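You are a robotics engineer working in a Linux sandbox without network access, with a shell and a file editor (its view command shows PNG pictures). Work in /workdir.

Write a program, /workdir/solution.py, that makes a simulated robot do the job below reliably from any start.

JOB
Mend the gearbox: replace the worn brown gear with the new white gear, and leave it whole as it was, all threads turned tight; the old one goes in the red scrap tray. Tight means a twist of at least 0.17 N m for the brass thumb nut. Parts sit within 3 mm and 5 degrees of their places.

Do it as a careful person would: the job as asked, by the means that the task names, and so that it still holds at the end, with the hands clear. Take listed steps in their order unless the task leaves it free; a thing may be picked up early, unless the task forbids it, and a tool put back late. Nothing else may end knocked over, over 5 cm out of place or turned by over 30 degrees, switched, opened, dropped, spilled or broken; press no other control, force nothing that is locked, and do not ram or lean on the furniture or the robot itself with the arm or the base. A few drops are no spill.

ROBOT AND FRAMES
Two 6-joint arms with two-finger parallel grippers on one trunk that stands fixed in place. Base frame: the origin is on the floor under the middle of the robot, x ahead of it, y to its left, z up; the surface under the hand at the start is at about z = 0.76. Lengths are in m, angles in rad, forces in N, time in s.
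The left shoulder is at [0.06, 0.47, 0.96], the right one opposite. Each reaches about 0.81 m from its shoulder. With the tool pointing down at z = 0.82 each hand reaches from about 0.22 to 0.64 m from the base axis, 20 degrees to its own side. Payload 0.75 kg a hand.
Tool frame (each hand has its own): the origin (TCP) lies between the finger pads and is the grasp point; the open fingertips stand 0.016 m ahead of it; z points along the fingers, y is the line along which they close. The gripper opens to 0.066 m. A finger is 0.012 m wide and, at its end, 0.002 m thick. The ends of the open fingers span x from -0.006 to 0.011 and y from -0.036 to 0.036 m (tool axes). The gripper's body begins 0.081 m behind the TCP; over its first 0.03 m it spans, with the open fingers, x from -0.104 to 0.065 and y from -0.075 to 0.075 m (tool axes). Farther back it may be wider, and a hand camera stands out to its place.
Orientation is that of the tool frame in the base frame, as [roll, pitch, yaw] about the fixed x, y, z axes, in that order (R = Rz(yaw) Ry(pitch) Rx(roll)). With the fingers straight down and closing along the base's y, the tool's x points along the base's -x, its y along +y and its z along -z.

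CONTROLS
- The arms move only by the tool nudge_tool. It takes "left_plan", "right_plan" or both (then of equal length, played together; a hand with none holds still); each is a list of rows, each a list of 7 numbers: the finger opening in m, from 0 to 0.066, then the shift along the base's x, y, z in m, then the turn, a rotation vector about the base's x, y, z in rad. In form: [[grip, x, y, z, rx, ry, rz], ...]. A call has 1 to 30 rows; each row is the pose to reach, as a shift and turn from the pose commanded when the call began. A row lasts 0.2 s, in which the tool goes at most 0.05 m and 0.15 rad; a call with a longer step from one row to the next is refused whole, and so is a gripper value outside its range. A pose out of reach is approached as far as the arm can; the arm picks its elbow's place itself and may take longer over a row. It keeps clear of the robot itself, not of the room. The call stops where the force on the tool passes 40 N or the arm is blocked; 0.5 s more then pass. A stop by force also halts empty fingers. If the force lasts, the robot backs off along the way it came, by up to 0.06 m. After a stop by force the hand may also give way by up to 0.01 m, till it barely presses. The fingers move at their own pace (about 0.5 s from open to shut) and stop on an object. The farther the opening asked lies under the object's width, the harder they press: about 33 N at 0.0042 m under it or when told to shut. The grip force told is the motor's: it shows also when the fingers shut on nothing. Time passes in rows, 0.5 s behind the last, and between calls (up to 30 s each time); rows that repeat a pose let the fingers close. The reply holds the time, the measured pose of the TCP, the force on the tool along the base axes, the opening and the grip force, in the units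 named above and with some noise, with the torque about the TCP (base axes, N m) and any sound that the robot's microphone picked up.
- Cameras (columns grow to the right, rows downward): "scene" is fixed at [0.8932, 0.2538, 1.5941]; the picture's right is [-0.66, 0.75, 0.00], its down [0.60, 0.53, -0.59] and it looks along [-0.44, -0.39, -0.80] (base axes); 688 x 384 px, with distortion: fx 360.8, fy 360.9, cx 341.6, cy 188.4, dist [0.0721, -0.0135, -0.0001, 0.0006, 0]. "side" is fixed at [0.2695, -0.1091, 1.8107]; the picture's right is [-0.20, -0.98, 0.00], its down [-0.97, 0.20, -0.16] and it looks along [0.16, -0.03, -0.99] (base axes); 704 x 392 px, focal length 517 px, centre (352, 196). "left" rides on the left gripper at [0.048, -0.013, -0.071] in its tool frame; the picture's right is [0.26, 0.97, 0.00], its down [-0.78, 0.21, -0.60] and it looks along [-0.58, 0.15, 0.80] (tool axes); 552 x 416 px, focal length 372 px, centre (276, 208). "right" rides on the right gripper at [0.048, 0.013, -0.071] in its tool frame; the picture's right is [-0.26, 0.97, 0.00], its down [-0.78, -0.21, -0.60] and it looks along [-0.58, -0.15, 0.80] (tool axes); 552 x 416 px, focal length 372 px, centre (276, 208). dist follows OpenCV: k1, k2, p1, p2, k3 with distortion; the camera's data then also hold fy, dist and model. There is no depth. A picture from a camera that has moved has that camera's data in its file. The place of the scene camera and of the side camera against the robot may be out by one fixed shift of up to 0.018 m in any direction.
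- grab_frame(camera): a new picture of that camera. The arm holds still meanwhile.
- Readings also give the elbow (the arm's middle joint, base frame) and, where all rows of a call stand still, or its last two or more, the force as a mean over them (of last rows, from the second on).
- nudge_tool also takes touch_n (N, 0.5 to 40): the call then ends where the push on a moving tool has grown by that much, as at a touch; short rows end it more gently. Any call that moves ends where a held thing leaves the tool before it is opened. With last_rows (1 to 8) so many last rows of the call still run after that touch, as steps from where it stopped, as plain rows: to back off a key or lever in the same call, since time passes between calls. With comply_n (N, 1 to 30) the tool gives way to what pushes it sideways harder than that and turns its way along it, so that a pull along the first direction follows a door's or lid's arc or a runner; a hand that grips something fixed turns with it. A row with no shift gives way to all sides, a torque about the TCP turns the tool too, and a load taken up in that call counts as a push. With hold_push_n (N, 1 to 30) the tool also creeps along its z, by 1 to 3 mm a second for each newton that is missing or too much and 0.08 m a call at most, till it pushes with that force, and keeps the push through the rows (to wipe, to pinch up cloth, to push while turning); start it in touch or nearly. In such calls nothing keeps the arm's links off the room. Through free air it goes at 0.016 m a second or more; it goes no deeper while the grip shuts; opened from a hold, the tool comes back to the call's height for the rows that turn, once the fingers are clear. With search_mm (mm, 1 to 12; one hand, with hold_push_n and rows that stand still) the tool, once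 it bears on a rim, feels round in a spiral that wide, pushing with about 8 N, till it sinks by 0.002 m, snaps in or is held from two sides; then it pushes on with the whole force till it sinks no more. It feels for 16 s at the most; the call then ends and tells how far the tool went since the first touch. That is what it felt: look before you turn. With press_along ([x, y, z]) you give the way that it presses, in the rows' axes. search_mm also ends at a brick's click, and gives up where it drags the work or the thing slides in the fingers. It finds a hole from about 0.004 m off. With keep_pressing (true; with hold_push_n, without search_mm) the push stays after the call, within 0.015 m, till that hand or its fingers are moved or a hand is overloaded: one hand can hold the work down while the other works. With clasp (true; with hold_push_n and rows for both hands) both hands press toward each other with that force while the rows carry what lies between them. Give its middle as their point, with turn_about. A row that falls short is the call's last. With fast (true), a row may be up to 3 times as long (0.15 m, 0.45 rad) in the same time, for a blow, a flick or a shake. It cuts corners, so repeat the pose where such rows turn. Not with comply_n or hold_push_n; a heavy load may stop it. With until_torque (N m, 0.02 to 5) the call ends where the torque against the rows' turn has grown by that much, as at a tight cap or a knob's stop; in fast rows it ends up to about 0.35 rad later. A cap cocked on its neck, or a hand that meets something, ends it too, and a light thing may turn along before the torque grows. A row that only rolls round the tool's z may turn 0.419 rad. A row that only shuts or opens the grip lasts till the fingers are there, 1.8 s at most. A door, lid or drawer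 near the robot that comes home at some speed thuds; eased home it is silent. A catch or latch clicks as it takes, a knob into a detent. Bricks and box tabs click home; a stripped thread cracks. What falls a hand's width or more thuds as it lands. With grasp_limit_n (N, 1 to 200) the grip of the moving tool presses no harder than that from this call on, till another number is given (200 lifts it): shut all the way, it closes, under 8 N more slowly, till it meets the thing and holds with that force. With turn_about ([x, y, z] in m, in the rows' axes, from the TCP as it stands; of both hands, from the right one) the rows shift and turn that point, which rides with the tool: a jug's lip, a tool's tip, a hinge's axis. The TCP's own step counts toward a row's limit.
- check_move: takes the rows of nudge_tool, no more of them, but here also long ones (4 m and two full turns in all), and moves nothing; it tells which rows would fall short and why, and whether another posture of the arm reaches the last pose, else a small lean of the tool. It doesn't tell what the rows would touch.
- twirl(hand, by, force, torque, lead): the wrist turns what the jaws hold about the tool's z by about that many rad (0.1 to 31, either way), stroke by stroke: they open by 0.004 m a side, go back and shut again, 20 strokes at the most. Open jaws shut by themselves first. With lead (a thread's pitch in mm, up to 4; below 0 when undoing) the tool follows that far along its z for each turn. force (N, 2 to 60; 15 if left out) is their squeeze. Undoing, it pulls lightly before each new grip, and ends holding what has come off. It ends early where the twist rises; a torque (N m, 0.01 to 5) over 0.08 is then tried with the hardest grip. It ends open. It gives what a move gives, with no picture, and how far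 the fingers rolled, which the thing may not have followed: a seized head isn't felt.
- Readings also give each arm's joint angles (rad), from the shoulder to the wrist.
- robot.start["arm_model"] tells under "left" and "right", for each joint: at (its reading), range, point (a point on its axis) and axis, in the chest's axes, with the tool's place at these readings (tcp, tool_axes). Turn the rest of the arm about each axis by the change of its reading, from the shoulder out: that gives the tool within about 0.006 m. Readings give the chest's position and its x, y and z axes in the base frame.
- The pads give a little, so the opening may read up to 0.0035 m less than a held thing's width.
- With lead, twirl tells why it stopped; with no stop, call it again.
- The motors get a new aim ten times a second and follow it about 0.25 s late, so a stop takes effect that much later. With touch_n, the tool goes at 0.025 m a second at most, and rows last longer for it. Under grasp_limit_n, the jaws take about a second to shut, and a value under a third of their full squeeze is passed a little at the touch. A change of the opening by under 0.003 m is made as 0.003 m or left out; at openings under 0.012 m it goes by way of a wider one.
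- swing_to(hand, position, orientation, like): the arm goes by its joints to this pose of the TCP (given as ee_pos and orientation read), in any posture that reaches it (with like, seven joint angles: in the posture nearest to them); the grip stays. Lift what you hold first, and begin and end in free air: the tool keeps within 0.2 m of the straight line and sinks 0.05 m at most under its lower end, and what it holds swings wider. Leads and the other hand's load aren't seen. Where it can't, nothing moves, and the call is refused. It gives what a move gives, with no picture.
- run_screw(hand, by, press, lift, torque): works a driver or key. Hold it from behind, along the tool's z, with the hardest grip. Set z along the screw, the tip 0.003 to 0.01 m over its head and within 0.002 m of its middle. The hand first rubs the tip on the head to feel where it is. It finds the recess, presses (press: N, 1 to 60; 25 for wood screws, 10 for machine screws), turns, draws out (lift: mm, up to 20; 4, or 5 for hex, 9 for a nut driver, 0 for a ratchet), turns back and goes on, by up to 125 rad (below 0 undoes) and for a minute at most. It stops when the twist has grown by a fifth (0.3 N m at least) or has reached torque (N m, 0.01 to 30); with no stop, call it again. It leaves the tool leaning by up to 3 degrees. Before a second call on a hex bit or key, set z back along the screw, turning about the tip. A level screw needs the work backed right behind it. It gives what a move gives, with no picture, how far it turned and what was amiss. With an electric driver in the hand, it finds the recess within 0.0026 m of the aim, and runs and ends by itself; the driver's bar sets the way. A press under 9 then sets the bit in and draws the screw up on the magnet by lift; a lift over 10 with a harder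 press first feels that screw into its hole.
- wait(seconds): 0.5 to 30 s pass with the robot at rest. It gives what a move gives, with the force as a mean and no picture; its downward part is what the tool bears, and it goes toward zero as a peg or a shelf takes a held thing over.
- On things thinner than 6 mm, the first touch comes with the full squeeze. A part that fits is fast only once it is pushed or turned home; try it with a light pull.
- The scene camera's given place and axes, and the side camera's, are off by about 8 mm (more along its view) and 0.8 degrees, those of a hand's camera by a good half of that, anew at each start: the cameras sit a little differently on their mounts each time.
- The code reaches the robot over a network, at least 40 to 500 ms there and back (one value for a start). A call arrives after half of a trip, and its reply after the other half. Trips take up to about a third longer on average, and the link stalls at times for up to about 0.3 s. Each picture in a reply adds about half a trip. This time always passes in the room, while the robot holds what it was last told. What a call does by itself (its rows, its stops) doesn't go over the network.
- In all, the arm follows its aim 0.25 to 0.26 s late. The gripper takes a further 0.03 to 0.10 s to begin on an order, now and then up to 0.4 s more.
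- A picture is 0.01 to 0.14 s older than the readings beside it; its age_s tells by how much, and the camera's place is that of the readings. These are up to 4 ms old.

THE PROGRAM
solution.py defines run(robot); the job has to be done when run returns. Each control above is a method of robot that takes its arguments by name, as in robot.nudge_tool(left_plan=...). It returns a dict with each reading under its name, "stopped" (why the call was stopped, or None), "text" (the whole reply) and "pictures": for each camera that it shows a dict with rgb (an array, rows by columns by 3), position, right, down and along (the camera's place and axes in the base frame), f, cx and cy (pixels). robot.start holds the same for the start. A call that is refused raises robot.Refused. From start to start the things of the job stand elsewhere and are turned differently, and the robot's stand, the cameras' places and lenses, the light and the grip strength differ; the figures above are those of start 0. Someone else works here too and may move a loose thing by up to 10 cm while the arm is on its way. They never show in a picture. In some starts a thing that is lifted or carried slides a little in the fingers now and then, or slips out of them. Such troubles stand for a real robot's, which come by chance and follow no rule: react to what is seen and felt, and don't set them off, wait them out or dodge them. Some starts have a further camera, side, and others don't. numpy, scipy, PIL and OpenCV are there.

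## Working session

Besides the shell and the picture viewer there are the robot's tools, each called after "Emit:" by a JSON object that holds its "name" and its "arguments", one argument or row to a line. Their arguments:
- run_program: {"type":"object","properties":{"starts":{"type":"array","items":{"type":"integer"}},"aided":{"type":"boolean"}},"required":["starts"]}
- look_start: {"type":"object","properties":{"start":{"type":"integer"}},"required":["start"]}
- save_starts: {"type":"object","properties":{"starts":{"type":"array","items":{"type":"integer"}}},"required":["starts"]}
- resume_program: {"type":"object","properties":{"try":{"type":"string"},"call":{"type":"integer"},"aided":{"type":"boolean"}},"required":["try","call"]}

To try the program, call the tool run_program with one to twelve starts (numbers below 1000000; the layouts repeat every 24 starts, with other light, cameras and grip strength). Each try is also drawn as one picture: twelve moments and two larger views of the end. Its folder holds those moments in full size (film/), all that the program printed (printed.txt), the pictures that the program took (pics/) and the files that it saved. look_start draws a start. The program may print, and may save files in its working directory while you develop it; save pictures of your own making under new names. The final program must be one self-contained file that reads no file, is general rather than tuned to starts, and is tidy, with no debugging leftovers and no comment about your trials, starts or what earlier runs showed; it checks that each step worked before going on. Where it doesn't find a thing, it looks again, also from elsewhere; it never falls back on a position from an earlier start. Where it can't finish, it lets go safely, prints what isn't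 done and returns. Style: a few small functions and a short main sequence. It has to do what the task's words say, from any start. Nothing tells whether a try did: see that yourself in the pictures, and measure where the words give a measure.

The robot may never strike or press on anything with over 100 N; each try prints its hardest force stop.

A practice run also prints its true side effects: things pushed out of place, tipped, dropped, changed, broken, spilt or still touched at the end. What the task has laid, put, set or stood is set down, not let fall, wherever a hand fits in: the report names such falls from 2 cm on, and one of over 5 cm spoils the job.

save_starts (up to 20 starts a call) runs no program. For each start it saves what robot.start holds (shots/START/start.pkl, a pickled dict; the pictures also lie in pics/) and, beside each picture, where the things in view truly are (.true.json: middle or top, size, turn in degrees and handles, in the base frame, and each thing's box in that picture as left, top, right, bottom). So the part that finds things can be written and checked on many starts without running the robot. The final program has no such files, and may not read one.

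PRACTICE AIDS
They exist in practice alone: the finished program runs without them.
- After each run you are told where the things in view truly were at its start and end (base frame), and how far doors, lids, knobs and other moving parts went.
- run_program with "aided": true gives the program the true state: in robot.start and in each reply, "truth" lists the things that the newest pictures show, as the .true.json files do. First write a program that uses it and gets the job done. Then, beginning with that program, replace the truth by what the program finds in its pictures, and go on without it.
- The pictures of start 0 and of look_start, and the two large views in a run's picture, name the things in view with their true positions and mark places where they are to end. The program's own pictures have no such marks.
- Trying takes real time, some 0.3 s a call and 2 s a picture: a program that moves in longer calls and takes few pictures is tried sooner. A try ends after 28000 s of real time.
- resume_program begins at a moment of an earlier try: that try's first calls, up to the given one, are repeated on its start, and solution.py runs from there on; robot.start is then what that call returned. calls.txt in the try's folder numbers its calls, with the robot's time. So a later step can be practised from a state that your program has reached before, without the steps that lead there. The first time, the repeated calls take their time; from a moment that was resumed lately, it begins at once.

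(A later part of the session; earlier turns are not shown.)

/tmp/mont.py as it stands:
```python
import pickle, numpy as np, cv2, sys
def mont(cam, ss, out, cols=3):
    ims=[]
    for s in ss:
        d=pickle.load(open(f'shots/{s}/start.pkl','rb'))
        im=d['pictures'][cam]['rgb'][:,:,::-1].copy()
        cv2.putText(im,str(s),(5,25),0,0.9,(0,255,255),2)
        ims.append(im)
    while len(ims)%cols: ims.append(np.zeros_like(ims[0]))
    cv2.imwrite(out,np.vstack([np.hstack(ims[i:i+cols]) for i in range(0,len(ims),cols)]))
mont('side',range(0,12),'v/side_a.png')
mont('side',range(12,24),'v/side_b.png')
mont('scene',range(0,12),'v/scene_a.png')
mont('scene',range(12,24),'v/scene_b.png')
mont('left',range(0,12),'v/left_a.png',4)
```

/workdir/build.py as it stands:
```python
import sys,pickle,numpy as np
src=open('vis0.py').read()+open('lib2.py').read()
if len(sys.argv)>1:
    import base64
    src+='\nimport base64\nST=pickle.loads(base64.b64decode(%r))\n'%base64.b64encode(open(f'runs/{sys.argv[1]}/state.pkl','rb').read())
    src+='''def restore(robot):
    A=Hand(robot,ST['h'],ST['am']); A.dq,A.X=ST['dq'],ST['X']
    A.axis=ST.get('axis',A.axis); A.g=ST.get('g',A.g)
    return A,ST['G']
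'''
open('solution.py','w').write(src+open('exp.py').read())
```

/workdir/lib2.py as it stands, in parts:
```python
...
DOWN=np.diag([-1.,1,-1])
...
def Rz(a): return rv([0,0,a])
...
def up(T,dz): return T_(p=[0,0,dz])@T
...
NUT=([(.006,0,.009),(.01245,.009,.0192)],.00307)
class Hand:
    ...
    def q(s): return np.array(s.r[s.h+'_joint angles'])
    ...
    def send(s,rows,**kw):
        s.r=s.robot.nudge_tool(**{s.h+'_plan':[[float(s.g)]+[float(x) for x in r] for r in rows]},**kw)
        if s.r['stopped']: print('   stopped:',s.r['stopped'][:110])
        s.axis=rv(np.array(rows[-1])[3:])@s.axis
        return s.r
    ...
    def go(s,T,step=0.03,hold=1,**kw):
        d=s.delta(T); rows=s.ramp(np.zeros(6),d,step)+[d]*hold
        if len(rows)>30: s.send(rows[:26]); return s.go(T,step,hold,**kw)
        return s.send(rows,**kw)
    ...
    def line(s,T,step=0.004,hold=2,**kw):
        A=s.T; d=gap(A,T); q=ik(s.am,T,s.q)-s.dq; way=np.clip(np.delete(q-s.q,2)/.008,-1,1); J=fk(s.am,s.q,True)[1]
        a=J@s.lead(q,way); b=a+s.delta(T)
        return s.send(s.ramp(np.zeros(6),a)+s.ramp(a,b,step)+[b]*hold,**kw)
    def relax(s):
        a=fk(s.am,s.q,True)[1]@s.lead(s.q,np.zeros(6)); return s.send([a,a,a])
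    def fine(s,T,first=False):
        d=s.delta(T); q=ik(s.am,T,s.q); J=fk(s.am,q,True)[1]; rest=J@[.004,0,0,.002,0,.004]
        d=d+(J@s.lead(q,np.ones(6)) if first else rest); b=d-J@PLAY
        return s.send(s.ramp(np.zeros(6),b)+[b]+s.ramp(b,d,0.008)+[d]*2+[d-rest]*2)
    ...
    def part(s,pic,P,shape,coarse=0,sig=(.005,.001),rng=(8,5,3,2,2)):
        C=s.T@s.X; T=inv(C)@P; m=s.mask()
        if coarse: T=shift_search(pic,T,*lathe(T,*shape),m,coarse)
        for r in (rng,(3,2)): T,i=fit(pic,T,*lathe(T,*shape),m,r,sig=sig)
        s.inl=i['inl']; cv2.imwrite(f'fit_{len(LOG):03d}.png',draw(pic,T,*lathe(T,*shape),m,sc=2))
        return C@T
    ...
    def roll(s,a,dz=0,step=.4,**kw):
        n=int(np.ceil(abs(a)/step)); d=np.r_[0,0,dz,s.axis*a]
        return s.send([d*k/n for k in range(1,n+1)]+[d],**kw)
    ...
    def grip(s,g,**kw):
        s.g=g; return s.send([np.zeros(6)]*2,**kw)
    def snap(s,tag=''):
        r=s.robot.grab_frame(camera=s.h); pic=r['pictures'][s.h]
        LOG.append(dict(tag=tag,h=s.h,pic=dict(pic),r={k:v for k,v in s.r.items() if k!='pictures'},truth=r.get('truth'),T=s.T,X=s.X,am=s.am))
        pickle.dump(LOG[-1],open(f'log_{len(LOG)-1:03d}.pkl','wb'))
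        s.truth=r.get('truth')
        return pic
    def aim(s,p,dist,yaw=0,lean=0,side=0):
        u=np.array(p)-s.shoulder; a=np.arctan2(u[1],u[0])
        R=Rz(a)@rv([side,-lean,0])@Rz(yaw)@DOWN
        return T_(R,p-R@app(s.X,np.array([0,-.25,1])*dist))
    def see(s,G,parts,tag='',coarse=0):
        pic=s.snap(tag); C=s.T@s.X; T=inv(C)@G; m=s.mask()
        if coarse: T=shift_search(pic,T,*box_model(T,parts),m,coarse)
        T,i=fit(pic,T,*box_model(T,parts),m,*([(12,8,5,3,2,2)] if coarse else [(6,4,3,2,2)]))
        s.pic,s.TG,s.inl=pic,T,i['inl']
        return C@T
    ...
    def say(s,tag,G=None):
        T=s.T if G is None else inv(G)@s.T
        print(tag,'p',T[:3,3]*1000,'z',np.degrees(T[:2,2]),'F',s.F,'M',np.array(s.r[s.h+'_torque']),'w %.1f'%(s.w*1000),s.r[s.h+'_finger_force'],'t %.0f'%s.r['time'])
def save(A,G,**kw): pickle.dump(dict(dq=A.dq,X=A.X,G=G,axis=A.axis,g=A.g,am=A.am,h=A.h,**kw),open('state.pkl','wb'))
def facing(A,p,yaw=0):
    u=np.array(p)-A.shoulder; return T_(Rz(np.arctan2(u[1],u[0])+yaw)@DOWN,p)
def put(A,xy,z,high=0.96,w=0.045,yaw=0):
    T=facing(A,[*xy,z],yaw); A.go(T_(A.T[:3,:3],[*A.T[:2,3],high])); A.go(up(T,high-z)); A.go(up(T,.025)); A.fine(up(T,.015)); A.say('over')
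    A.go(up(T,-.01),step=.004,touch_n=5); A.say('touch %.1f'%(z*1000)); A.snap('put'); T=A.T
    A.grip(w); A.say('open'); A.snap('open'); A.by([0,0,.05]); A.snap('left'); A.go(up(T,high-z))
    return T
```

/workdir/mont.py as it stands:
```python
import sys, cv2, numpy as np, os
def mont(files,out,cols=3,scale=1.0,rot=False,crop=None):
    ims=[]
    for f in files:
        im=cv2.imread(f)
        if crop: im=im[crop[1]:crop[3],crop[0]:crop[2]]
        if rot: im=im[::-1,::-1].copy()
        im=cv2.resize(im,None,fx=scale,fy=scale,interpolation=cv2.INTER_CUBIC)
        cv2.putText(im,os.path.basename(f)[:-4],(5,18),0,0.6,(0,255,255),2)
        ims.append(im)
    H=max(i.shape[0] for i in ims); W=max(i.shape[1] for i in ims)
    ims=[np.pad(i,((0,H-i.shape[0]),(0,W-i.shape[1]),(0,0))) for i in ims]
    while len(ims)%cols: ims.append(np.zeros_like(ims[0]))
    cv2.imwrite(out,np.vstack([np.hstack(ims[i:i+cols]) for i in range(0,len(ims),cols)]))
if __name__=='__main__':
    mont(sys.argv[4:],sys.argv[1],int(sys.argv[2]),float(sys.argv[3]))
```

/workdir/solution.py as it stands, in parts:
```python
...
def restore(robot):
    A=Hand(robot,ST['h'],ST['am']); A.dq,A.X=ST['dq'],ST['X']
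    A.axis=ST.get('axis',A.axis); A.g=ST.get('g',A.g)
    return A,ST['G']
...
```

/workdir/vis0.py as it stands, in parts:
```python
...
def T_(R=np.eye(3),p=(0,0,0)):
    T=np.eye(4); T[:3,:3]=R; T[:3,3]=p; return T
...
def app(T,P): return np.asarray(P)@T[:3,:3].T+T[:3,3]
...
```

Emit:
{"name": "resume_program", "arguments": {
  "try": "008_start2",
  "call": 58,
  "aided": true
}}

```text
start 2: the program ran to its end; ended at 204 s after 79 calls; force stops 0; side effects: gearbox nut is still touched; picture: runs/013_start2/film.png
truly, at the start (base frame, m): motor on its service plate middle [0.488, -0.214, 0.818], turned -102.0 degrees; new white gear middle [0.37, 0.162, 0.779], turned 35.0 degrees; gearbox cover middle [0.487, -0.147, 0.831], turned -102.0 degrees; brass thumb nut middle [0.496, -0.102, 0.855], turned -102.0 degrees; brass thumb nut middle [0.477, -0.192, 0.855], turned -102.0 degrees; pull knob middle [0.485, -0.155, 0.877], turned -102.0 degrees; red scrap tray top [0.323, -0.223, 0.764], turned -98.0 degrees; red scrap tray middle [0.323, -0.223, 0.774], turned -98.0 degrees; service board middle [0.408, 0.227, 0.768], turned -84.0 degrees
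truly, at the end (base frame, m): motor on its service plate middle [0.488, -0.214, 0.818], turned -102.0 degrees; new white gear middle [0.37, 0.162, 0.779], turned 35.0 degrees; gearbox cover middle [0.486, -0.147, 0.831], turned -102.0 degrees; brass thumb nut middle [0.496, -0.102, 0.855], turned -102.0 degrees; brass thumb nut middle [0.476, -0.193, 0.874], turned -66.0 degrees; pull knob middle [0.355, -0.421, 0.773], turned -129.0 degrees; red scrap tray top [0.323, -0.223, 0.764], turned -98.0 degrees; red scrap tray middle [0.323, -0.223, 0.774], turned -98.0 degrees; red motor lead middle [0.755, -0.297, 0.832]; taped splice middle [0.714, -0.407, 0.765], turned -90.0 degrees; upper loop-side guard clip middle [0.783, -0.174, 1.06], turned to 80.0 degrees (shut 0.0, open 80.0); leaflet middle [0.717, 0.079, 0.893], turned -94.0 degrees; fan head middle [0.819, -0.304, 0.861], turned to 0.1 degrees (shut 0.0, open 35.0); service board middle [0.408, 0.227, 0.768], turned -84.0 degrees; yellow swing lead middle [0.797, -0.427, 0.773]; test block lid middle [0.573, 0.45, 0.79], turned to -0.0 degrees (shut 0.0, open 100.0)
truly, parts that move: upper loop-side guard clip turns from 0 (shut) to 80 (open) degrees: 80 at the start, 80 to 80 on the way, 80 at the end; fan head turns from 0 (shut) to 35 (open) degrees: 0.1 at the start, 0.1 to 0.1 on the way, 0.1 at the end; test block lid turns from 0 (shut) to 100 (open) degrees: -0 at the start, -0 to -0 on the way, -0 at the end
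2   0.1  -0.15] w 23.8 32.9 t 104
   centre 0 [-0.68 -0.41 23.63] 0.74 [-5.  -2.4 -2.2]
1 nut in G [46.18 -0.25  0.83] 0.74 [([0.477, -0.192, 0.856], -142.0, 0)]
turn p [46.22 -1.58 24.64] z [0.37 0.53] F [ 1.7  1.7 -0.2] M [ 0.3  -0.1  -0.19] w 23.2 33.2 t 116
   centre 0 [-0.96 -0.12 23.11] 0.65 [ 6.2  4.  -0.9]
2 nut in G [46.22 -0.49  2.03] 0.75 [([0.477, -0.192, 0.857], 177.0, 0)]
turn p [46.1  -1.29 26.13] z [0.23 0.48] F [3.4 3.6 1.2] M [-0.02 -0.09 -0.1 ] w 23.8 33.1 t 129
   centre 0 [-0.58 -0.25 23.44] 0.72 [ 0.1 -0.9 -0.7]
3 nut in G [46.17 -0.31  2.69] 0.75 [([0.477, -0.192, 0.858], 137.0, 0)]
turn p [46.13 -1.03 27.49] z [0.14 0.43] F [ 3.5  1.8 -0.6] M [ 0.07 -0.18 -0.14] w 23.8 32.8 t 142
   centre 0 [-0.76 -0.79 24.19] 0.78 [-1.6 -0.4 -1.3]
4 nut in G [46.23 -0.36  3.69] 0.81 [([0.477, -0.192, 0.859], 96.0, 0)]
turn p [45.78 -0.69 28.84] z [0.22 0.66] F [2.1 2.1 0.3] M [ 0.33 -0.07 -0.17] w 23.2 33.7 t 154
pull p [45.71 -0.81 28.84] z [0.27 0.56] F [ 0.1  1.  -8.4] M [ 0.08 -0.16 -0.12] w 23.2 33.1 t 156
relax p [45.9  -0.76 28.94] z [0.27 0.57] F [-2.4 -2.1 -0.3] M [ 0.24 -0.2  -0.12] w 23.2 32.4 t 157
   centre 0 [-2.04 -0.89 23.95] 0.8 [ 0.2 -1.   1.4]
   centre 1 [ 0.28 -1.62 25.31] 0.7 [1.2 0.9 3.3]
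   centre 2 [-0.45  0.77 23.29] 0.7 [0.4 0.5 2.6]
5 nut in G [46.23 -0.54  4.78] 0.79 [([0.477, -0.192, 0.86], 56.0, 0)]
turn p [45.74 -0.7  29.13] z [0.14 0.71] F [-1.4 -0.4 -1.4] M [ 0.32  0.   -0.15] w 23.8 33.1 t 176
pull p [45.67 -0.91 29.23] z [0.19 0.62] F [ -1.5  -1.2 -10.8] M [ 0.12 -0.17 -0.14] w 23.8 32.9 t 177
relax p [45.93 -0.66 29.23] z [0.17 0.67] F [4.3 3.6 5.3] M [ 0.12  0.06 -0.13] w 23.8 33.4 t 179
   centre 0 [-5.39 -1.82 18.17] 0.77 [-3.9 -2.3  1.8]
   centre 1 [ 0.39 -1.45 23.93] 0.75 [1.9 0.4 3.7]
   centre 2 [-0.57  0.84 24.68] 0.76 [1.1 1.3 3.3]
6 nut in G [46.26 -0.49  5.5 ] 0.77 [([0.477, -0.192, 0.861], -27.0, 0)]
turn p [45.55 -0.58 30.75] z [-0.31  0.68] F [5.1 2.8 0.7] M [-0.04  0.15 -0.14] w 23.5 32.7 t 197
pull p [45.28 -0.71 33.91] z [-0.11  0.52] F [-0.3 -0.1 -5.5] M [ 0.06 -0.07 -0.15] w 23.5 33.1 t 199
up p [44.36  0.19 39.35] z [-0.23  0.66] F [-0.6  0.2 -6.1] M [ 0.06 -0.07 -0.1 ] w 23.5 32.7 t 200
[([0.478, -0.191, 0.87], -66.0, 0)]
up p [45.71 -1.02 41.85] z [0.12 0.31] F [ 0.7 -1.7 -6.4] M [ 0.09 -0.08  0.12] w 23.5 33.4 t 202
[([0.477, -0.192, 0.873], -66.0, 0)]
up p [46.67 -2.17 43.59] z [ 0.39 -0.  ] F [ 0.4  0.6 -5.3] M [ 0.05 -0.05 -0.09] w 23.5 32.9 t 204
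[([0.476, -0.193, 0.874], -66.0, 1)]
```

```bash
cd /workdir; head -8 runs/013_start2/printed.txt; tail -3 runs/013_start2/calls.txt; ls runs/013_start2/fit* | tail -2; python - <<'EOF'
import cv2,glob,numpy as np
f=sorted(glob.glob('runs/013_start2/fit_*.png')); p=sorted(glob.glob('runs/013_start2/pics/*right.png'))
a=[cv2.imread(x)[100:600,250:800] for x in (f[0],f[5],f[-1])]+[cv2.resize(cv2.imread(x),None,fx=2,fy=2,interpolation=cv2.INTER_CUBIC)[100:600,250:800] for x in p[-3:]]
cv2.imwrite('v/a.png',np.vstack([np.hstack(a[:3]),np.hstack(a[3:])]))
EOF
```

```text
   centre 0 [-0.77 -3.42 36.87] 0.77 [1.8 0.6 2.1]
   centre 1 [ 0.8   0.94 41.25] 0.78 [1.1 1.1 3.1]
   centre 2 [-0.82 -0.59 23.28] 0.7 [-0.1 -1.1  2.8]
0 nut in G [46.07 -0.27 -0.13] 0.71 [([0.477, -0.192, 0.855], -102.0, 0)]
turn p [46.37 -1.46 24.45] z [0.35 0.36] F [ 3.2  3.7 -0.2] M [ 0.2   0.1  -0.15] w 23.8 32.9 t 104
   centre 0 [-0.68 -0.41 23.63] 0.74 [-5.  -2.4 -2.2]
1 nut in G [46.18 -0.25  0.83] 0.74 [([0.477, -0.192, 0.856], -142.0, 0)]
turn p [46.22 -1.58 24.64] z [0.37 0.53] F [ 1.7  1.7 -0.2] M [ 0.3  -0.1  -0.19] w 23.2 33.2 t 116
135 202.5 s grab_frame
136 204.2 s nudge_tool
137 204.3 s grab_frame
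runs/013_start2/fit_019.png
runs/013_start2/fit_020.png
```

View /workdir/v/a.png

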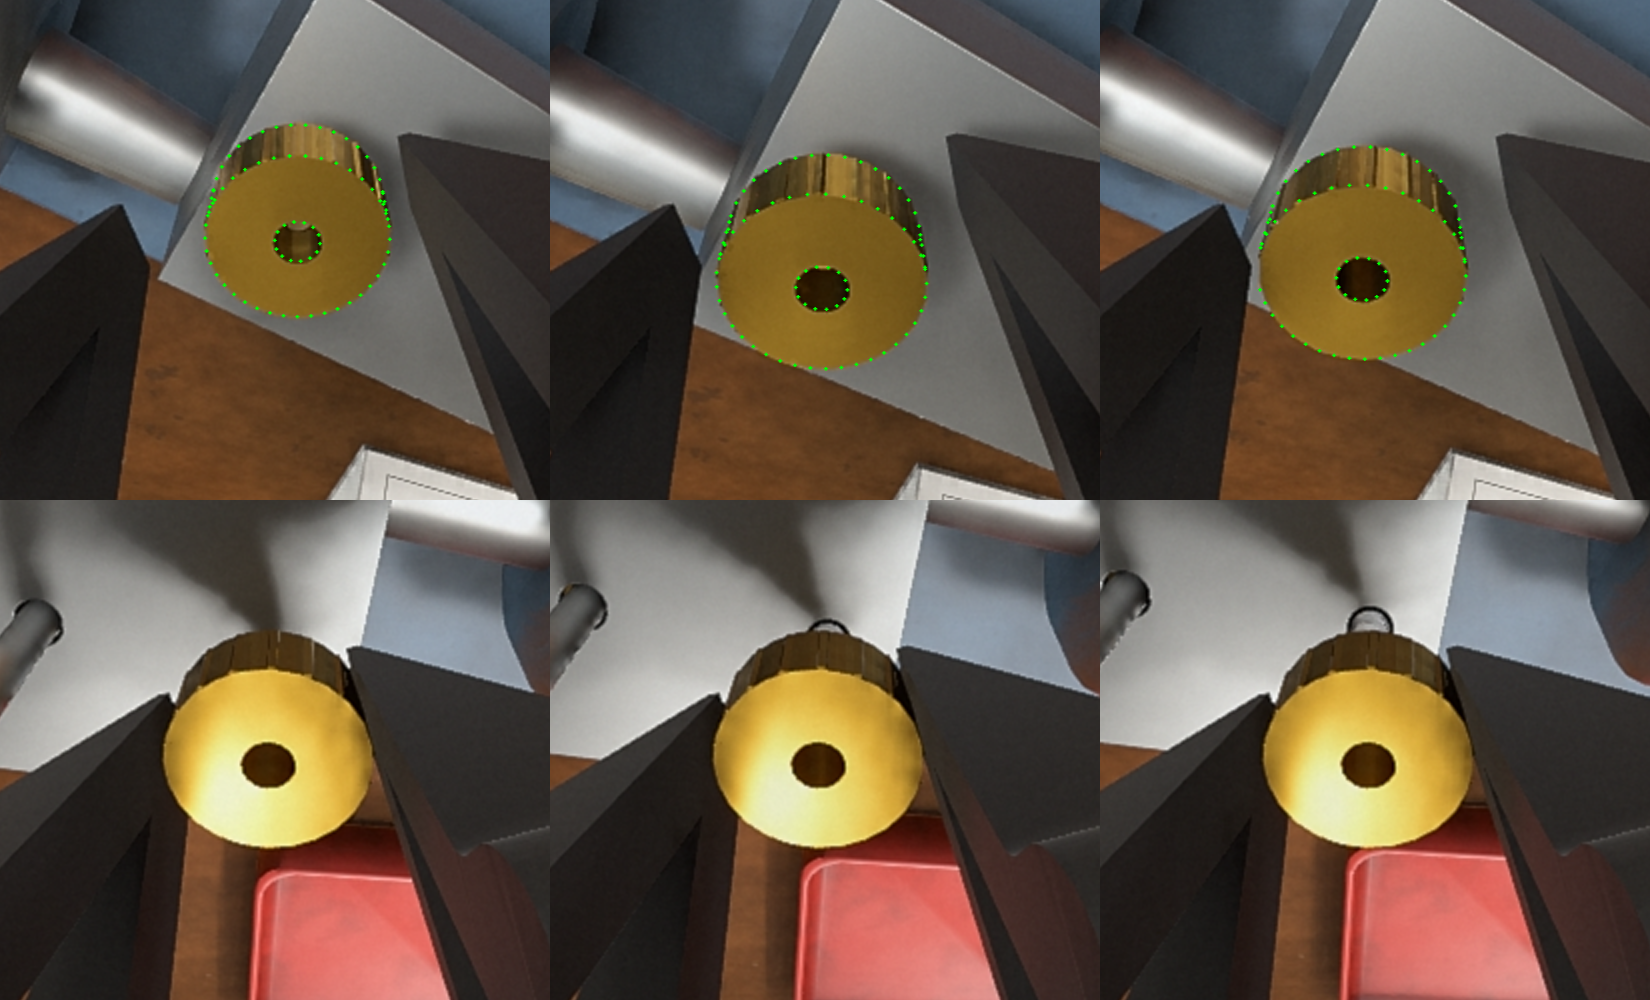

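```bash
cd /workdir; cat >> lib2.py <<'EOF'
def centre(A,N,shape,z,tol=.0012,R=None,first=True,n=6):
    for j in range(n):
        T=facing(A,N[:3,3]+[0,0,z])
        if R is not None: T[:3,:3]=R
        A.fine(T,first=first and j==0)
        N=A.part(A.snap('centre'),N,shape,15); e=(A.T[:3,3]-N[:3,3]-[0,0,z]); print('   centre',j,e*1000,round(A.inl,2))
        if np.linalg.norm(e[:2])<tol and abs(e[2])<.002: break
    return N
def unscrew(A,G,sx):
    N=G@T_(p=[sx*.046,0,0]); A.g=.036
    A.go(facing(A,N[:3,3]+[0,0,.07])); N=centre(A,N,NUT,.04,.003); N=centre(A,N,NUT,.024,first=False); A.relax()
    for k in range(10):
        A.roll(2.8-A.q[6]); A.grip(0); A.roll(-5.6,.001); z=A.T[2,3]
        if k>=5:
            A.send([[0,0,.007,0,0,0]]+[[0,0,.014,0,0,0]]*3); A.say('pull',G)
            if A.T[2,3]>z+.002: break
            A.send([[0,0,-.007,0,0,0]]+[[0,0,-.014,0,0,0]]*2)
        A.grip(.036); A.roll(-A.q[6]); N=A.part(A.snap('nut'),N,NUT,15); e=A.T[:3,3]-N[:3,3]-[0,0,.024]; print(k,e*1000)
        if np.linalg.norm(e[:2])>.0015 or abs(e[2])>.002: N=centre(A,N,NUT,.024); A.relax()
    A.line(up(A.T,.025)); A.say('off',G)
EOF
cat > exp.py <<'EOF'
def run(robot):
    A,G=restore(robot)
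    A.line(up(A.T,.02)); A.roll(-A.q[6])
    put(A,(.43,-.47),.76+.024)
    A.go(A.aim(G[:3,3],.17)); G=A.see(G,{'cover',('nut',-1)},'box',30)
    unscrew(A,G,-1); A.roll(-A.q[6])
    put(A,(.35,-.50),.76+.024)
    A.g=.066
    for yaw,lean,side in ((.5,.4,.3),(-.5,.4,-.2),(.9,0,0)):
        A.go(A.aim(G[:3,3],.17,yaw,lean,side)); G=A.see(G,{'cover'},'box',30)
    C=lambda z:G@T_(Rz(np.pi)@DOWN,[0,0,z])
    A.go(C(.05)); A.fine(C(.04),True); G=A.see(G,{'cover'}); A.fine(C(.025)); G=A.see(G,{'cover'}); A.say('hover',G)
    A.line(C(0)); A.say('down',G); A.grip(0); A.say('grip',G); A.snap('grip')
    for k in range(4): A.line(C(.02*k+.02)); A.say('lift',G); A.snap('lift')
    save(A,G)
EOF
python build.py 013_start2
```

```text
(no output)
```

Emit:
{"name": "resume_program", "arguments": {
  "try": "013_start2",
  "call": 136,
  "aided": true
}}

```text
start 2: the program ran to its end; ended at 423 s after 135 calls; force stops 0; side effects: gearbox cover is still touched; picture: runs/014_start2/film.png
truly, at the start (base frame, m): motor on its service plate middle [0.488, -0.214, 0.818], turned -102.0 degrees; new white gear middle [0.37, 0.162, 0.779], turned 35.0 degrees; gearbox cover middle [0.487, -0.147, 0.831], turned -102.0 degrees; brass thumb nut middle [0.496, -0.102, 0.855], turned -102.0 degrees; brass thumb nut middle [0.477, -0.192, 0.855], turned -102.0 degrees; pull knob middle [0.485, -0.155, 0.877], turned -102.0 degrees; red scrap tray top [0.323, -0.223, 0.764], turned -98.0 degrees; red scrap tray middle [0.323, -0.223, 0.774], turned -98.0 degrees; service board middle [0.408, 0.227, 0.768], turned -84.0 degrees
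truly, at the end (base frame, m): motor on its service plate middle [0.488, -0.214, 0.818], turned -102.0 degrees; new white gear middle [0.37, 0.162, 0.779], turned 35.0 degrees; gearbox cover middle [0.486, -0.147, 0.907], turned -102.0 degrees; brass thumb nut middle [0.343, -0.502, 0.769], turned 130.0 degrees; brass thumb nut middle [0.423, -0.473, 0.769], turned 102.0 degrees; pull knob middle [0.355, -0.421, 0.773], turned -129.0 degrees; red scrap tray top [0.323, -0.223, 0.764], turned -98.0 degrees; red scrap tray middle [0.323, -0.223, 0.774], turned -98.0 degrees; red motor lead middle [0.755, -0.297, 0.832]; leaflet middle [0.717, 0.079, 0.893], turned -94.0 degrees; upper loop-side guard clip middle [0.783, -0.174, 1.06], turned to 80.0 degrees (shut 0.0, open 80.0); fan head middle [0.819, -0.304, 0.861], turned to 0.1 degrees (shut 0.0, open 35.0); taped splice middle [0.714, -0.407, 0.765], turned -90.0 degrees; service board middle [0.408, 0.227, 0.768], turned -84.0 degrees; test block lid middle [0.573, 0.45, 0.79], turned to -0.0 degrees (shut 0.0, open 100.0); fan rotor middle [0.908, -0.245, 0.925], turned to -0.1 degrees (shut 0.0, open 360.0)
truly, parts that move: upper loop-side guard clip turns from 0 (shut) to 80 (open) degrees: 80 at the start, 80 to 80 on the way, 80 at the end; fan head turns from 0 (shut) to 35 (open) degrees: 0.1 at the start, 0.1 to 0.1 on the way, 0.1 at the end; test block lid turns from 0 (shut) to 100 (open) degrees: -0 at the start, -0 to -0 on the way, -0 at the end; fan rotor turns from 0 (shut) to 360 (open) degrees: -0.1 at the start, -0.1 to -0.1 on the way, -0.1 at the end
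d pose now l
touch 784.0 p [ 430.8  -471.9   783.96] z [-0.02  0.01] F [-0.4  0.1  0.7] M [-0.07 -0.1  -0.07] w 23.5 32.8 t 220
open p [ 430.79 -471.71  784.06] z [-0.02  0.13] F [-0.6  0.8 -0.6] M [-0.05 -0.01 -0.06] w 45.5 0.0 t 221
   centre 0 [-2.47  0.36 -6.42] 0.77
   centre 1 [1.33 0.35 4.58] 0.79
   centre 2 [-0.42 -0.5  -1.13] 0.81
   centre 0 [-0.49 -0.44  2.06] 0.68
   centre 1 [-0.08 -0.12 -0.99] 0.74
0 [ 0.03 -1.56 -3.91]
   centre 0 [-1.38 -0.54 -4.48] 0.74
   centre 1 [-0.21 -0.33  0.13] 0.77
1 [ 1.2  -1.24 -1.99]
   centre 0 [ 0.8  -2.22  0.16] 0.68
   centre 1 [ 0.72 -0.64  1.62] 0.75
2 [-0.09 -0.72 -2.36]
   centre 0 [-0.59 -2.73 -4.76] 0.75
   centre 1 [-0.23  0.02 -0.19] 0.68
3 [ 1.25  0.02 -1.04]
4 [ 1.03 -0.4  -3.89]
   centre 0 [-2.35 -0.73 -3.83] 0.73
   centre 1 [-0.25 -0.55 -3.24] 0.75
   centre 2 [0.44 0.47 3.56] 0.73
   centre 3 [-1.01 -0.35 -0.96] 0.78
pull p [-46.41   0.06  36.93] z [ 0.93 -1.15] F [-16.4 -13.7 -12.7] M [ 0.29 -0.18 -0.1 ] w 23.8 32.8 t 346
5 [-0.07 -1.25 -6.28]
   centre 0 [-1.52 -1.33 -5.99] 0.72
   centre 1 [0.11 0.58 2.43] 0.8
   centre 2 [0.66 0.07 0.26] 0.75
pull p [-46.53   1.08  51.64] z [ 0.27 -0.61] F [-15.2 -12.9  -3. ] M [ 0.12 -0.03 -0.07] w 23.2 32.7 t 371
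off p [-47.9    2.01  76.46] z [ 0.22 -0.51] F [-9.5 -7.8 -1.6] M [ 0.01  0.04 -0.13] w 23.2 32.9 t 373
over p [ 349.44 -501.02  798.69] z [ 0.09 -0.04] F [0.2 0.3 2.2] M [ 0.01  0.1  -0.01] w 23.2 33.2 t 385
   stopped: stopped in row 4 (right hand): the force on the tool changed by as much as was asked; the commanded pose now l
touch 784.0 p [ 350.11 -501.34  792.21] z [ 0.15 -0.06] F [-2.1  0.9 -0.9] M [ 0.   -0.22 -0.04] w 23.2 33.1 t 386
open p [ 349.41 -501.25  792.18] z [-0.03 -0.05] F [-2.3 -0.5 -0.1] M [ 0.02 -0.07 -0.04] w 45.2 0.0 t 388
hover p [-0.16 -0.62 24.11] z [ 0.32 -0.1 ] F [-2.9 -1.9  2. ] M [ 0.07 -0.03  0.05] w 66.1 0.0 t 408
down p [ 0.46 -1.   -0.36] z [ 0.21 -0.09] F [1.6 1.1 3.9] M [-0.05  0.1   0.01] w 66.1 0.1 t 411
grip p [ 0.64 -0.86 -0.53] z [-0.02  0.13] F [-8.2 -6.   2.2] M [ 0.31 -0.1   0.  ] w 55.1 33.6 t 412
lift p [-0.04  0.   20.01] z [ 0.1  -0.33] F [-1.5 -1.6 -4.9] M [ 0.11 -0.05 -0.12] w 55.1 32.6 t 415
lift p [-0.02  0.81 40.  ] z [ 0.2  -0.11] F [ 0.1 -0.3 -6.6] M [ 0.1  -0.03 -0.14] w 55.1 32.9 t 418
lift p [ 0.83 -0.18 56.9 ] z [ 0.2  -0.11] F [ 0.9  0.9 -7. ] M [ 0.11 -0.08 -0.11] w 55.1 32.6 t 420
lift p [-0.35 -0.25 74.95] z [ 0.27 -0.5 ] F [ 2.8  2.9 -6.7] M [-0.05 -0.07 -0.14] w 55.1 32.9 t 422
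```

```bash
cd /workdir; tail -3 runs/014_start2/calls.txt; python mont.py v/a.png 4 0.8 $(ls runs/014_start2/pics/*right.png | tail -13 | sed '8d')
```

```text
269 420.0 s grab_frame
270 422.5 s nudge_tool
271 422.7 s grab_frame
```

View /workdir/v/a.png

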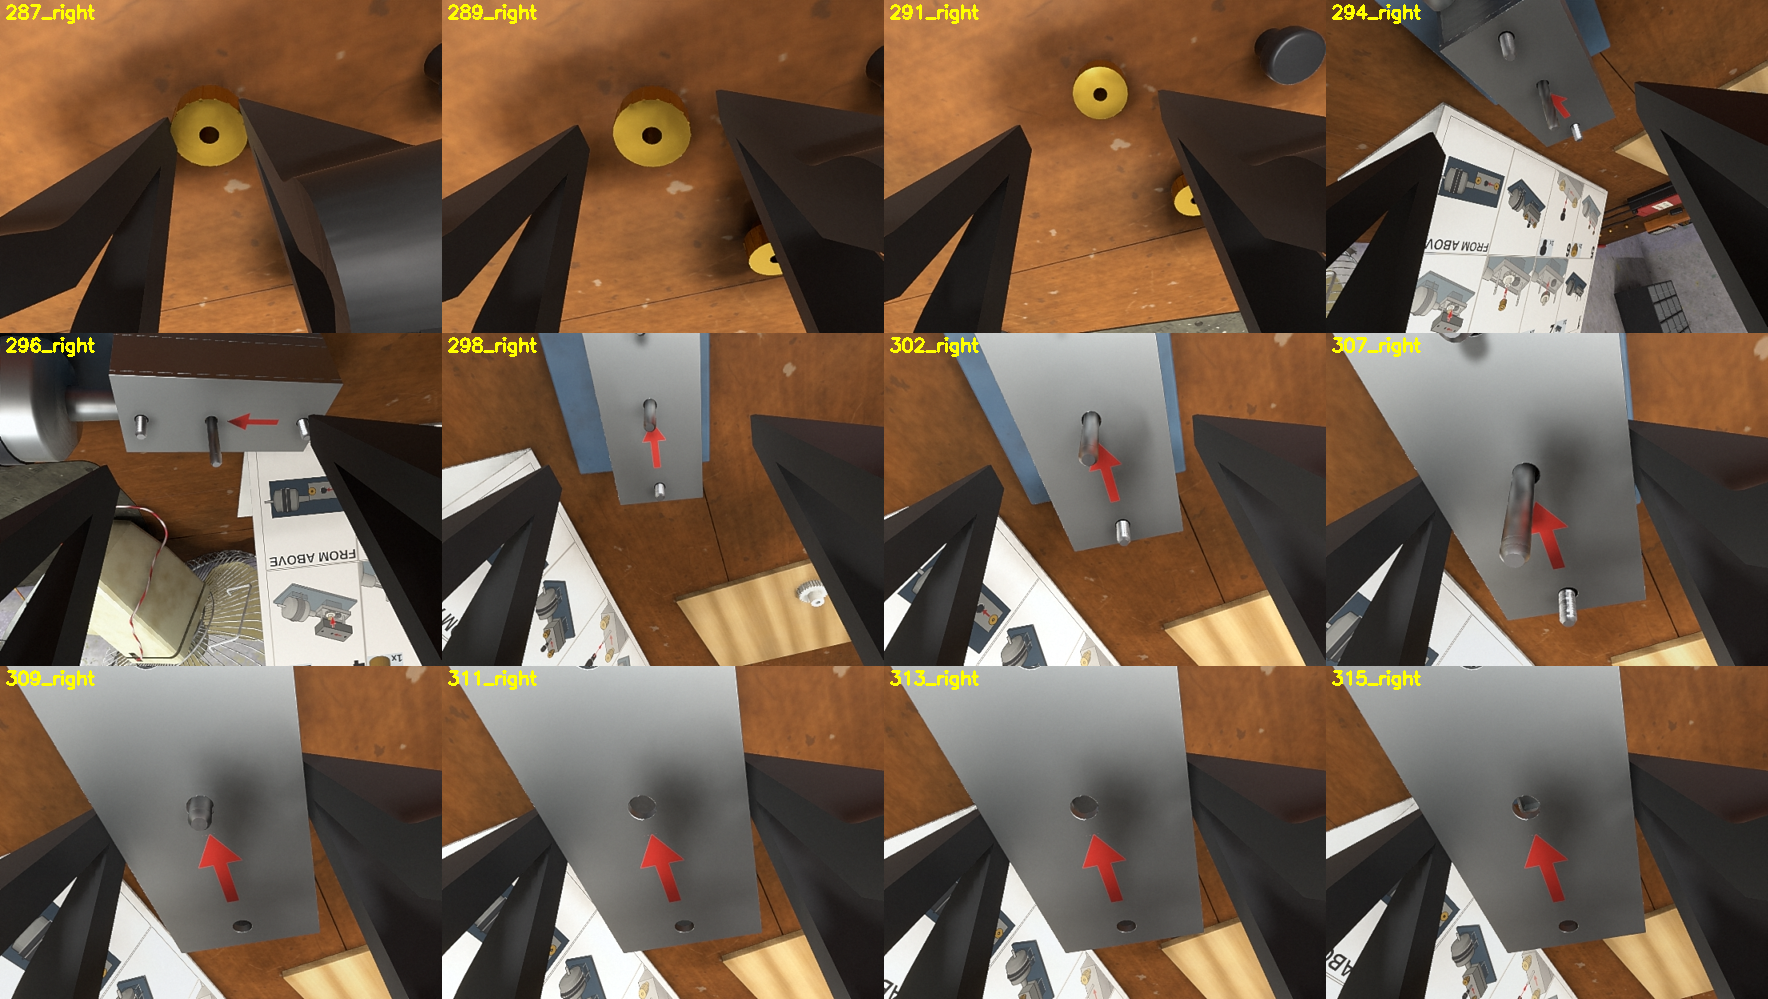

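```bash
cd /workdir; cat > exp.py <<'EOF'
def run(robot):
    A,G=restore(robot)
    R=A.T[:3,:3]; T=T_(R,[.33,-.05,.79]); A.go(up(T,.13)); A.go(up(T,.025)); A.fine(up(T,.012),True)
    A.go(up(T,-.01),step=.004,touch_n=5); A.say('touch'); A.grip(.066); A.line(up(A.T,.04)); A.snap('cover'); A.go(up(T,.15))
    for dist,yaw,lean,side in ((.17,0,0,0),(.15,.5,.4,.3),(.15,-.5,.4,-.2),(.15,.9,0,0),(.15,-.6,-.3,0),(.15,-.7,.7,0),(.14,1.6,.3,0),(.14,-1.8,.3,0),(.14,2.6,.3,0)):
        A.go(A.aim(app(G,[0,0,-.02]),dist,yaw,lean,side),hold=2); A.snap('inside')
    print([t for t in A.truth if abs(t.get('centre',[0])[0]-.48)<.03])
    A.go(A.aim(G[:3,3],.17)); save(A,G)
EOF
python build.py 014_start2
```

```text
(no output)
```

Emit:
{"name": "resume_program", "arguments": {
  "try": "014_start2",
  "call": 270,
  "aided": true
}}

```text
start 2: the program ran to its end; ended at 466 s after 27 calls; force stops 1, the hardest at 41 N; side effects: none; picture: runs/015_start2/film.png
truly, at the start (base frame, m): motor on its service plate middle [0.488, -0.214, 0.818], turned -102.0 degrees; new white gear middle [0.37, 0.162, 0.779], turned 35.0 degrees; gearbox cover middle [0.487, -0.147, 0.831], turned -102.0 degrees; brass thumb nut middle [0.496, -0.102, 0.855], turned -102.0 degrees; brass thumb nut middle [0.477, -0.192, 0.855], turned -102.0 degrees; pull knob middle [0.485, -0.155, 0.877], turned -102.0 degrees; red scrap tray top [0.323, -0.223, 0.764], turned -98.0 degrees; red scrap tray middle [0.323, -0.223, 0.774], turned -98.0 degrees; service board middle [0.408, 0.227, 0.768], turned -84.0 degrees
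truly, at the end (base frame, m): motor on its service plate middle [0.488, -0.214, 0.818], turned -102.0 degrees; new white gear middle [0.37, 0.162, 0.779], turned 35.0 degrees; gearbox cover middle [0.486, -0.147, 0.831], turned -102.0 degrees; brass thumb nut middle [0.496, -0.102, 0.858], turned -147.0 degrees; brass thumb nut middle [0.423, -0.473, 0.769], turned 104.0 degrees; pull knob middle [0.355, -0.421, 0.773], turned -129.0 degrees; red scrap tray top [0.323, -0.223, 0.764], turned -98.0 degrees; red scrap tray middle [0.323, -0.223, 0.774], turned -98.0 degrees; red motor lead middle [0.755, -0.297, 0.832]; upper loop-side guard clip middle [0.783, -0.174, 1.06], turned to 80.0 degrees (shut 0.0, open 80.0); leaflet middle [0.717, 0.079, 0.893], turned -94.0 degrees; fan head middle [0.819, -0.304, 0.861], turned to 0.1 degrees (shut 0.0, open 35.0); taped splice middle [0.714, -0.407, 0.765], turned -90.0 degrees; service board middle [0.408, 0.227, 0.768], turned -84.0 degrees; test block lid middle [0.573, 0.45, 0.79], turned to -0.0 degrees (shut 0.0, open 100.0); quick-connect test block middle [0.58, 0.45, 0.781], turned -90.0 degrees
truly, parts that move: upper loop-side guard clip turns from 0 (shut) to 80 (open) degrees: 80 at the start, 80 to 80 on the way, 80 at the end; fan head turns from 0 (shut) to 35 (open) degrees: 0.1 at the start, 0.1 to 0.1 on the way, 0.1 at the end; test block lid turns from 0 (shut) to 100 (open) degrees: -0 at the start, -0 to -0 on the way, -0 at the end; fan rotor turns from 0 (shut) to 360 (open) degrees: -0.1 at the start, -0.1 to -0.1 on the way, -0.1 at the end
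touch p [329.77 -49.08 781.43] z [2.07 3.13] F [0.9 1.3 3.7] M [-0.08  0.04  0.11] w 0.0 23.6 t 426
[{'name': 'motor on its service plate', 'centre': [0.488, -0.214, 0.818], 'size': [0.28, 0.12, 0.116], 'yaw': -102.0, 'tilt': 0, 'foot_top_z': [0.76, 0.876]}, {'name': 'gearbox cover', 'centre': [0.486, -0.147, 0.831], 'size': [0.115, 0.056, 0.03], 'yaw': -102.0, 'tilt': 0, 'foot_top_z': [0.816, 0.846]}, {'name': 'brass thumb nut', 'centre': [0.496, -0.102, 0.858], 'size': [0.025, 0.025, 0.019], 'yaw': -147.0, 'tilt': 0, 'foot_top_z': [0.849, 0.868]}]
```

```bash
cd /workdir; ls -ld --time-style=full-iso runs/0{07,08,09,10,12,13,14,15}* | awk '{print $7,$9}'; diff <(head -270 runs/014_start2/calls.txt) <(head -270 runs/015_start2/calls.txt) | head -20; head -3 runs/015_start2/printed.txt; head -12 runs/015_start2/calls.txt
```

```text
11:43:22.763839374 runs/007_start2
11:48:12.699853235 runs/008_start2
11:52:46.907866344 runs/009_start2
11:56:43.247877642 runs/010_start2
12:09:15.043913583 runs/012_start2
12:09:35.975914584 runs/012_start9
12:16:10.607933450 runs/013_start2
12:27:23.043965596 runs/014_start2
12:34:36.075986298 runs/015_start2
143,270c143,270
< 143 219.6 s nudge_tool
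< 144 219.7 s grab_frame
< 145 221.0 s nudge_tool
< 146 221.1 s grab_frame
< 147 222.4 s nudge_tool
< 148 222.5 s grab_frame
< 149 224.4 s nudge_tool
< 150 227.4 s nudge_tool
< 151 227.6 s grab_frame
< 152 229.2 s nudge_tool
< 153 231.8 s nudge_tool
< 154 232.0 s grab_frame
< 155 235.1 s nudge_tool
< 156 235.2 s grab_frame
< 157 238.1 s nudge_tool
< 158 238.2 s grab_frame
< 159 241.1 s nudge_tool
< 160 241.2 s grab_frame
< 161 244.1 s nudge_tool
touch p [329.77 -49.08 781.43] z [2.07 3.13] F [0.9 1.3 3.7] M [-0.08  0.04  0.11] w 0.0 23.6 t 426
[{'name': 'motor on its service plate', 'centre': [0.488, -0.214, 0.818], 'size': [0.28, 0.12, 0.116], 'yaw': -102.0, 'tilt': 0, 'foot_top_z': [0.76, 0.876]}, {'name': 'gearbox cover', 'centre': [0.486, -0.147, 0.831], 'size': [0.115, 0.056, 0.03], 'yaw': -102.0, 'tilt': 0, 'foot_top_z': [0.816, 0.846]}, {'name': 'brass thumb nut', 'centre': [0.496, -0.102, 0.858], 'size': [0.025, 0.025, 0.019], 'yaw': -147.0, 'tilt': 0, 'foot_top_z': [0.849, 0.868]}]
1 3.6 s nudge_tool
2 6.8 s nudge_tool
3 7.0 s grab_frame
4 9.2 s nudge_tool
5 9.3 s grab_frame
6 12.7 s nudge_tool
7 12.9 s grab_frame
8 16.1 s nudge_tool
9 16.2 s grab_frame
10 21.1 s nudge_tool
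11 21.2 s grab_frame
12 26.0 s nudge_tool
```

```bash
cd /workdir; cat > /tmp/l1.py <<'EOF'
import json,glob,numpy as np,cv2,pickle
LAY={}
for s in range(40):
    for f in glob.glob(f'shots/{s}/pics/*.true.json'):
        for t in json.load(open(f))['things']:
            if 'centre' in t: LAY.setdefault(s%24,{})[t['name']]=t
pickle.dump(LAY,open('/tmp/lay.pkl','wb'))
ims=[]
P=lambda p:(int((0.65-p[1])*300),int((0.8-p[0])*300))
for k in range(24):
    im=np.full((240,390,3),255,np.uint8); L=LAY[k]
    for sg in(1,-1):
        for r in(.5,.55,.6): cv2.circle(im,P((.06,sg*.47)),int(r*300),(200,200,200))
    cv2.line(im,P((.23,1)),P((.23,-1)),(0,0,0))
    for n,t in L.items():
        if 'size' not in t or 'yaw' not in t: continue
        a=np.radians(t['yaw']); R=np.array([[np.cos(a),-np.sin(a)],[np.sin(a),np.cos(a)]]); c=np.array(t['centre'][:2])
        pts=np.array([P(c+R@(np.array(t['size'][:2])*[i,j]/2)) for i,j in((1,1),(1,-1),(-1,-1),(-1,1))])
        cv2.polylines(im,[pts],True,{'red scrap tray':(0,0,255),'service board':(0,140,200),'new white gear':(0,160,0),'motor on its service plate':(255,0,0)}.get(n,(90,90,90)))
    cv2.putText(im,str(k),(5,20),0,.6,(0,0,0),2); cv2.rectangle(im,(0,0),(389,239),(0,0,0)); ims.append(im)
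cv2.imwrite('v/a.png',np.vstack([np.hstack(ims[i:i+4]) for i in range(0,24,4)]))
print({n:(t['centre'],t.get('size'),t.get('yaw')) for n,t in LAY[2].items()})
EOF
python /tmp/l1.py
```

```text
{'motor on its service plate': ([0.488, -0.214, 0.818], [0.28, 0.12, 0.116], -102.0), 'new white gear': ([0.37, 0.162, 0.779], [0.035, 0.035, 0.021], 35.0), 'gearbox cover': ([0.487, -0.147, 0.831], [0.115, 0.056, 0.03], -102.0), 'brass thumb nut': ([0.477, -0.192, 0.855], [0.025, 0.025, 0.019], -102.0), 'pull knob': ([0.485, -0.155, 0.877], [0.022, 0.022, 0.026], -102.0), 'red scrap tray': ([0.323, -0.223, 0.774], [0.11, 0.11, 0.028], -98.0), 'service board': ([0.408, 0.227, 0.768], [0.22, 0.25, 0.017], -84.0)}
```

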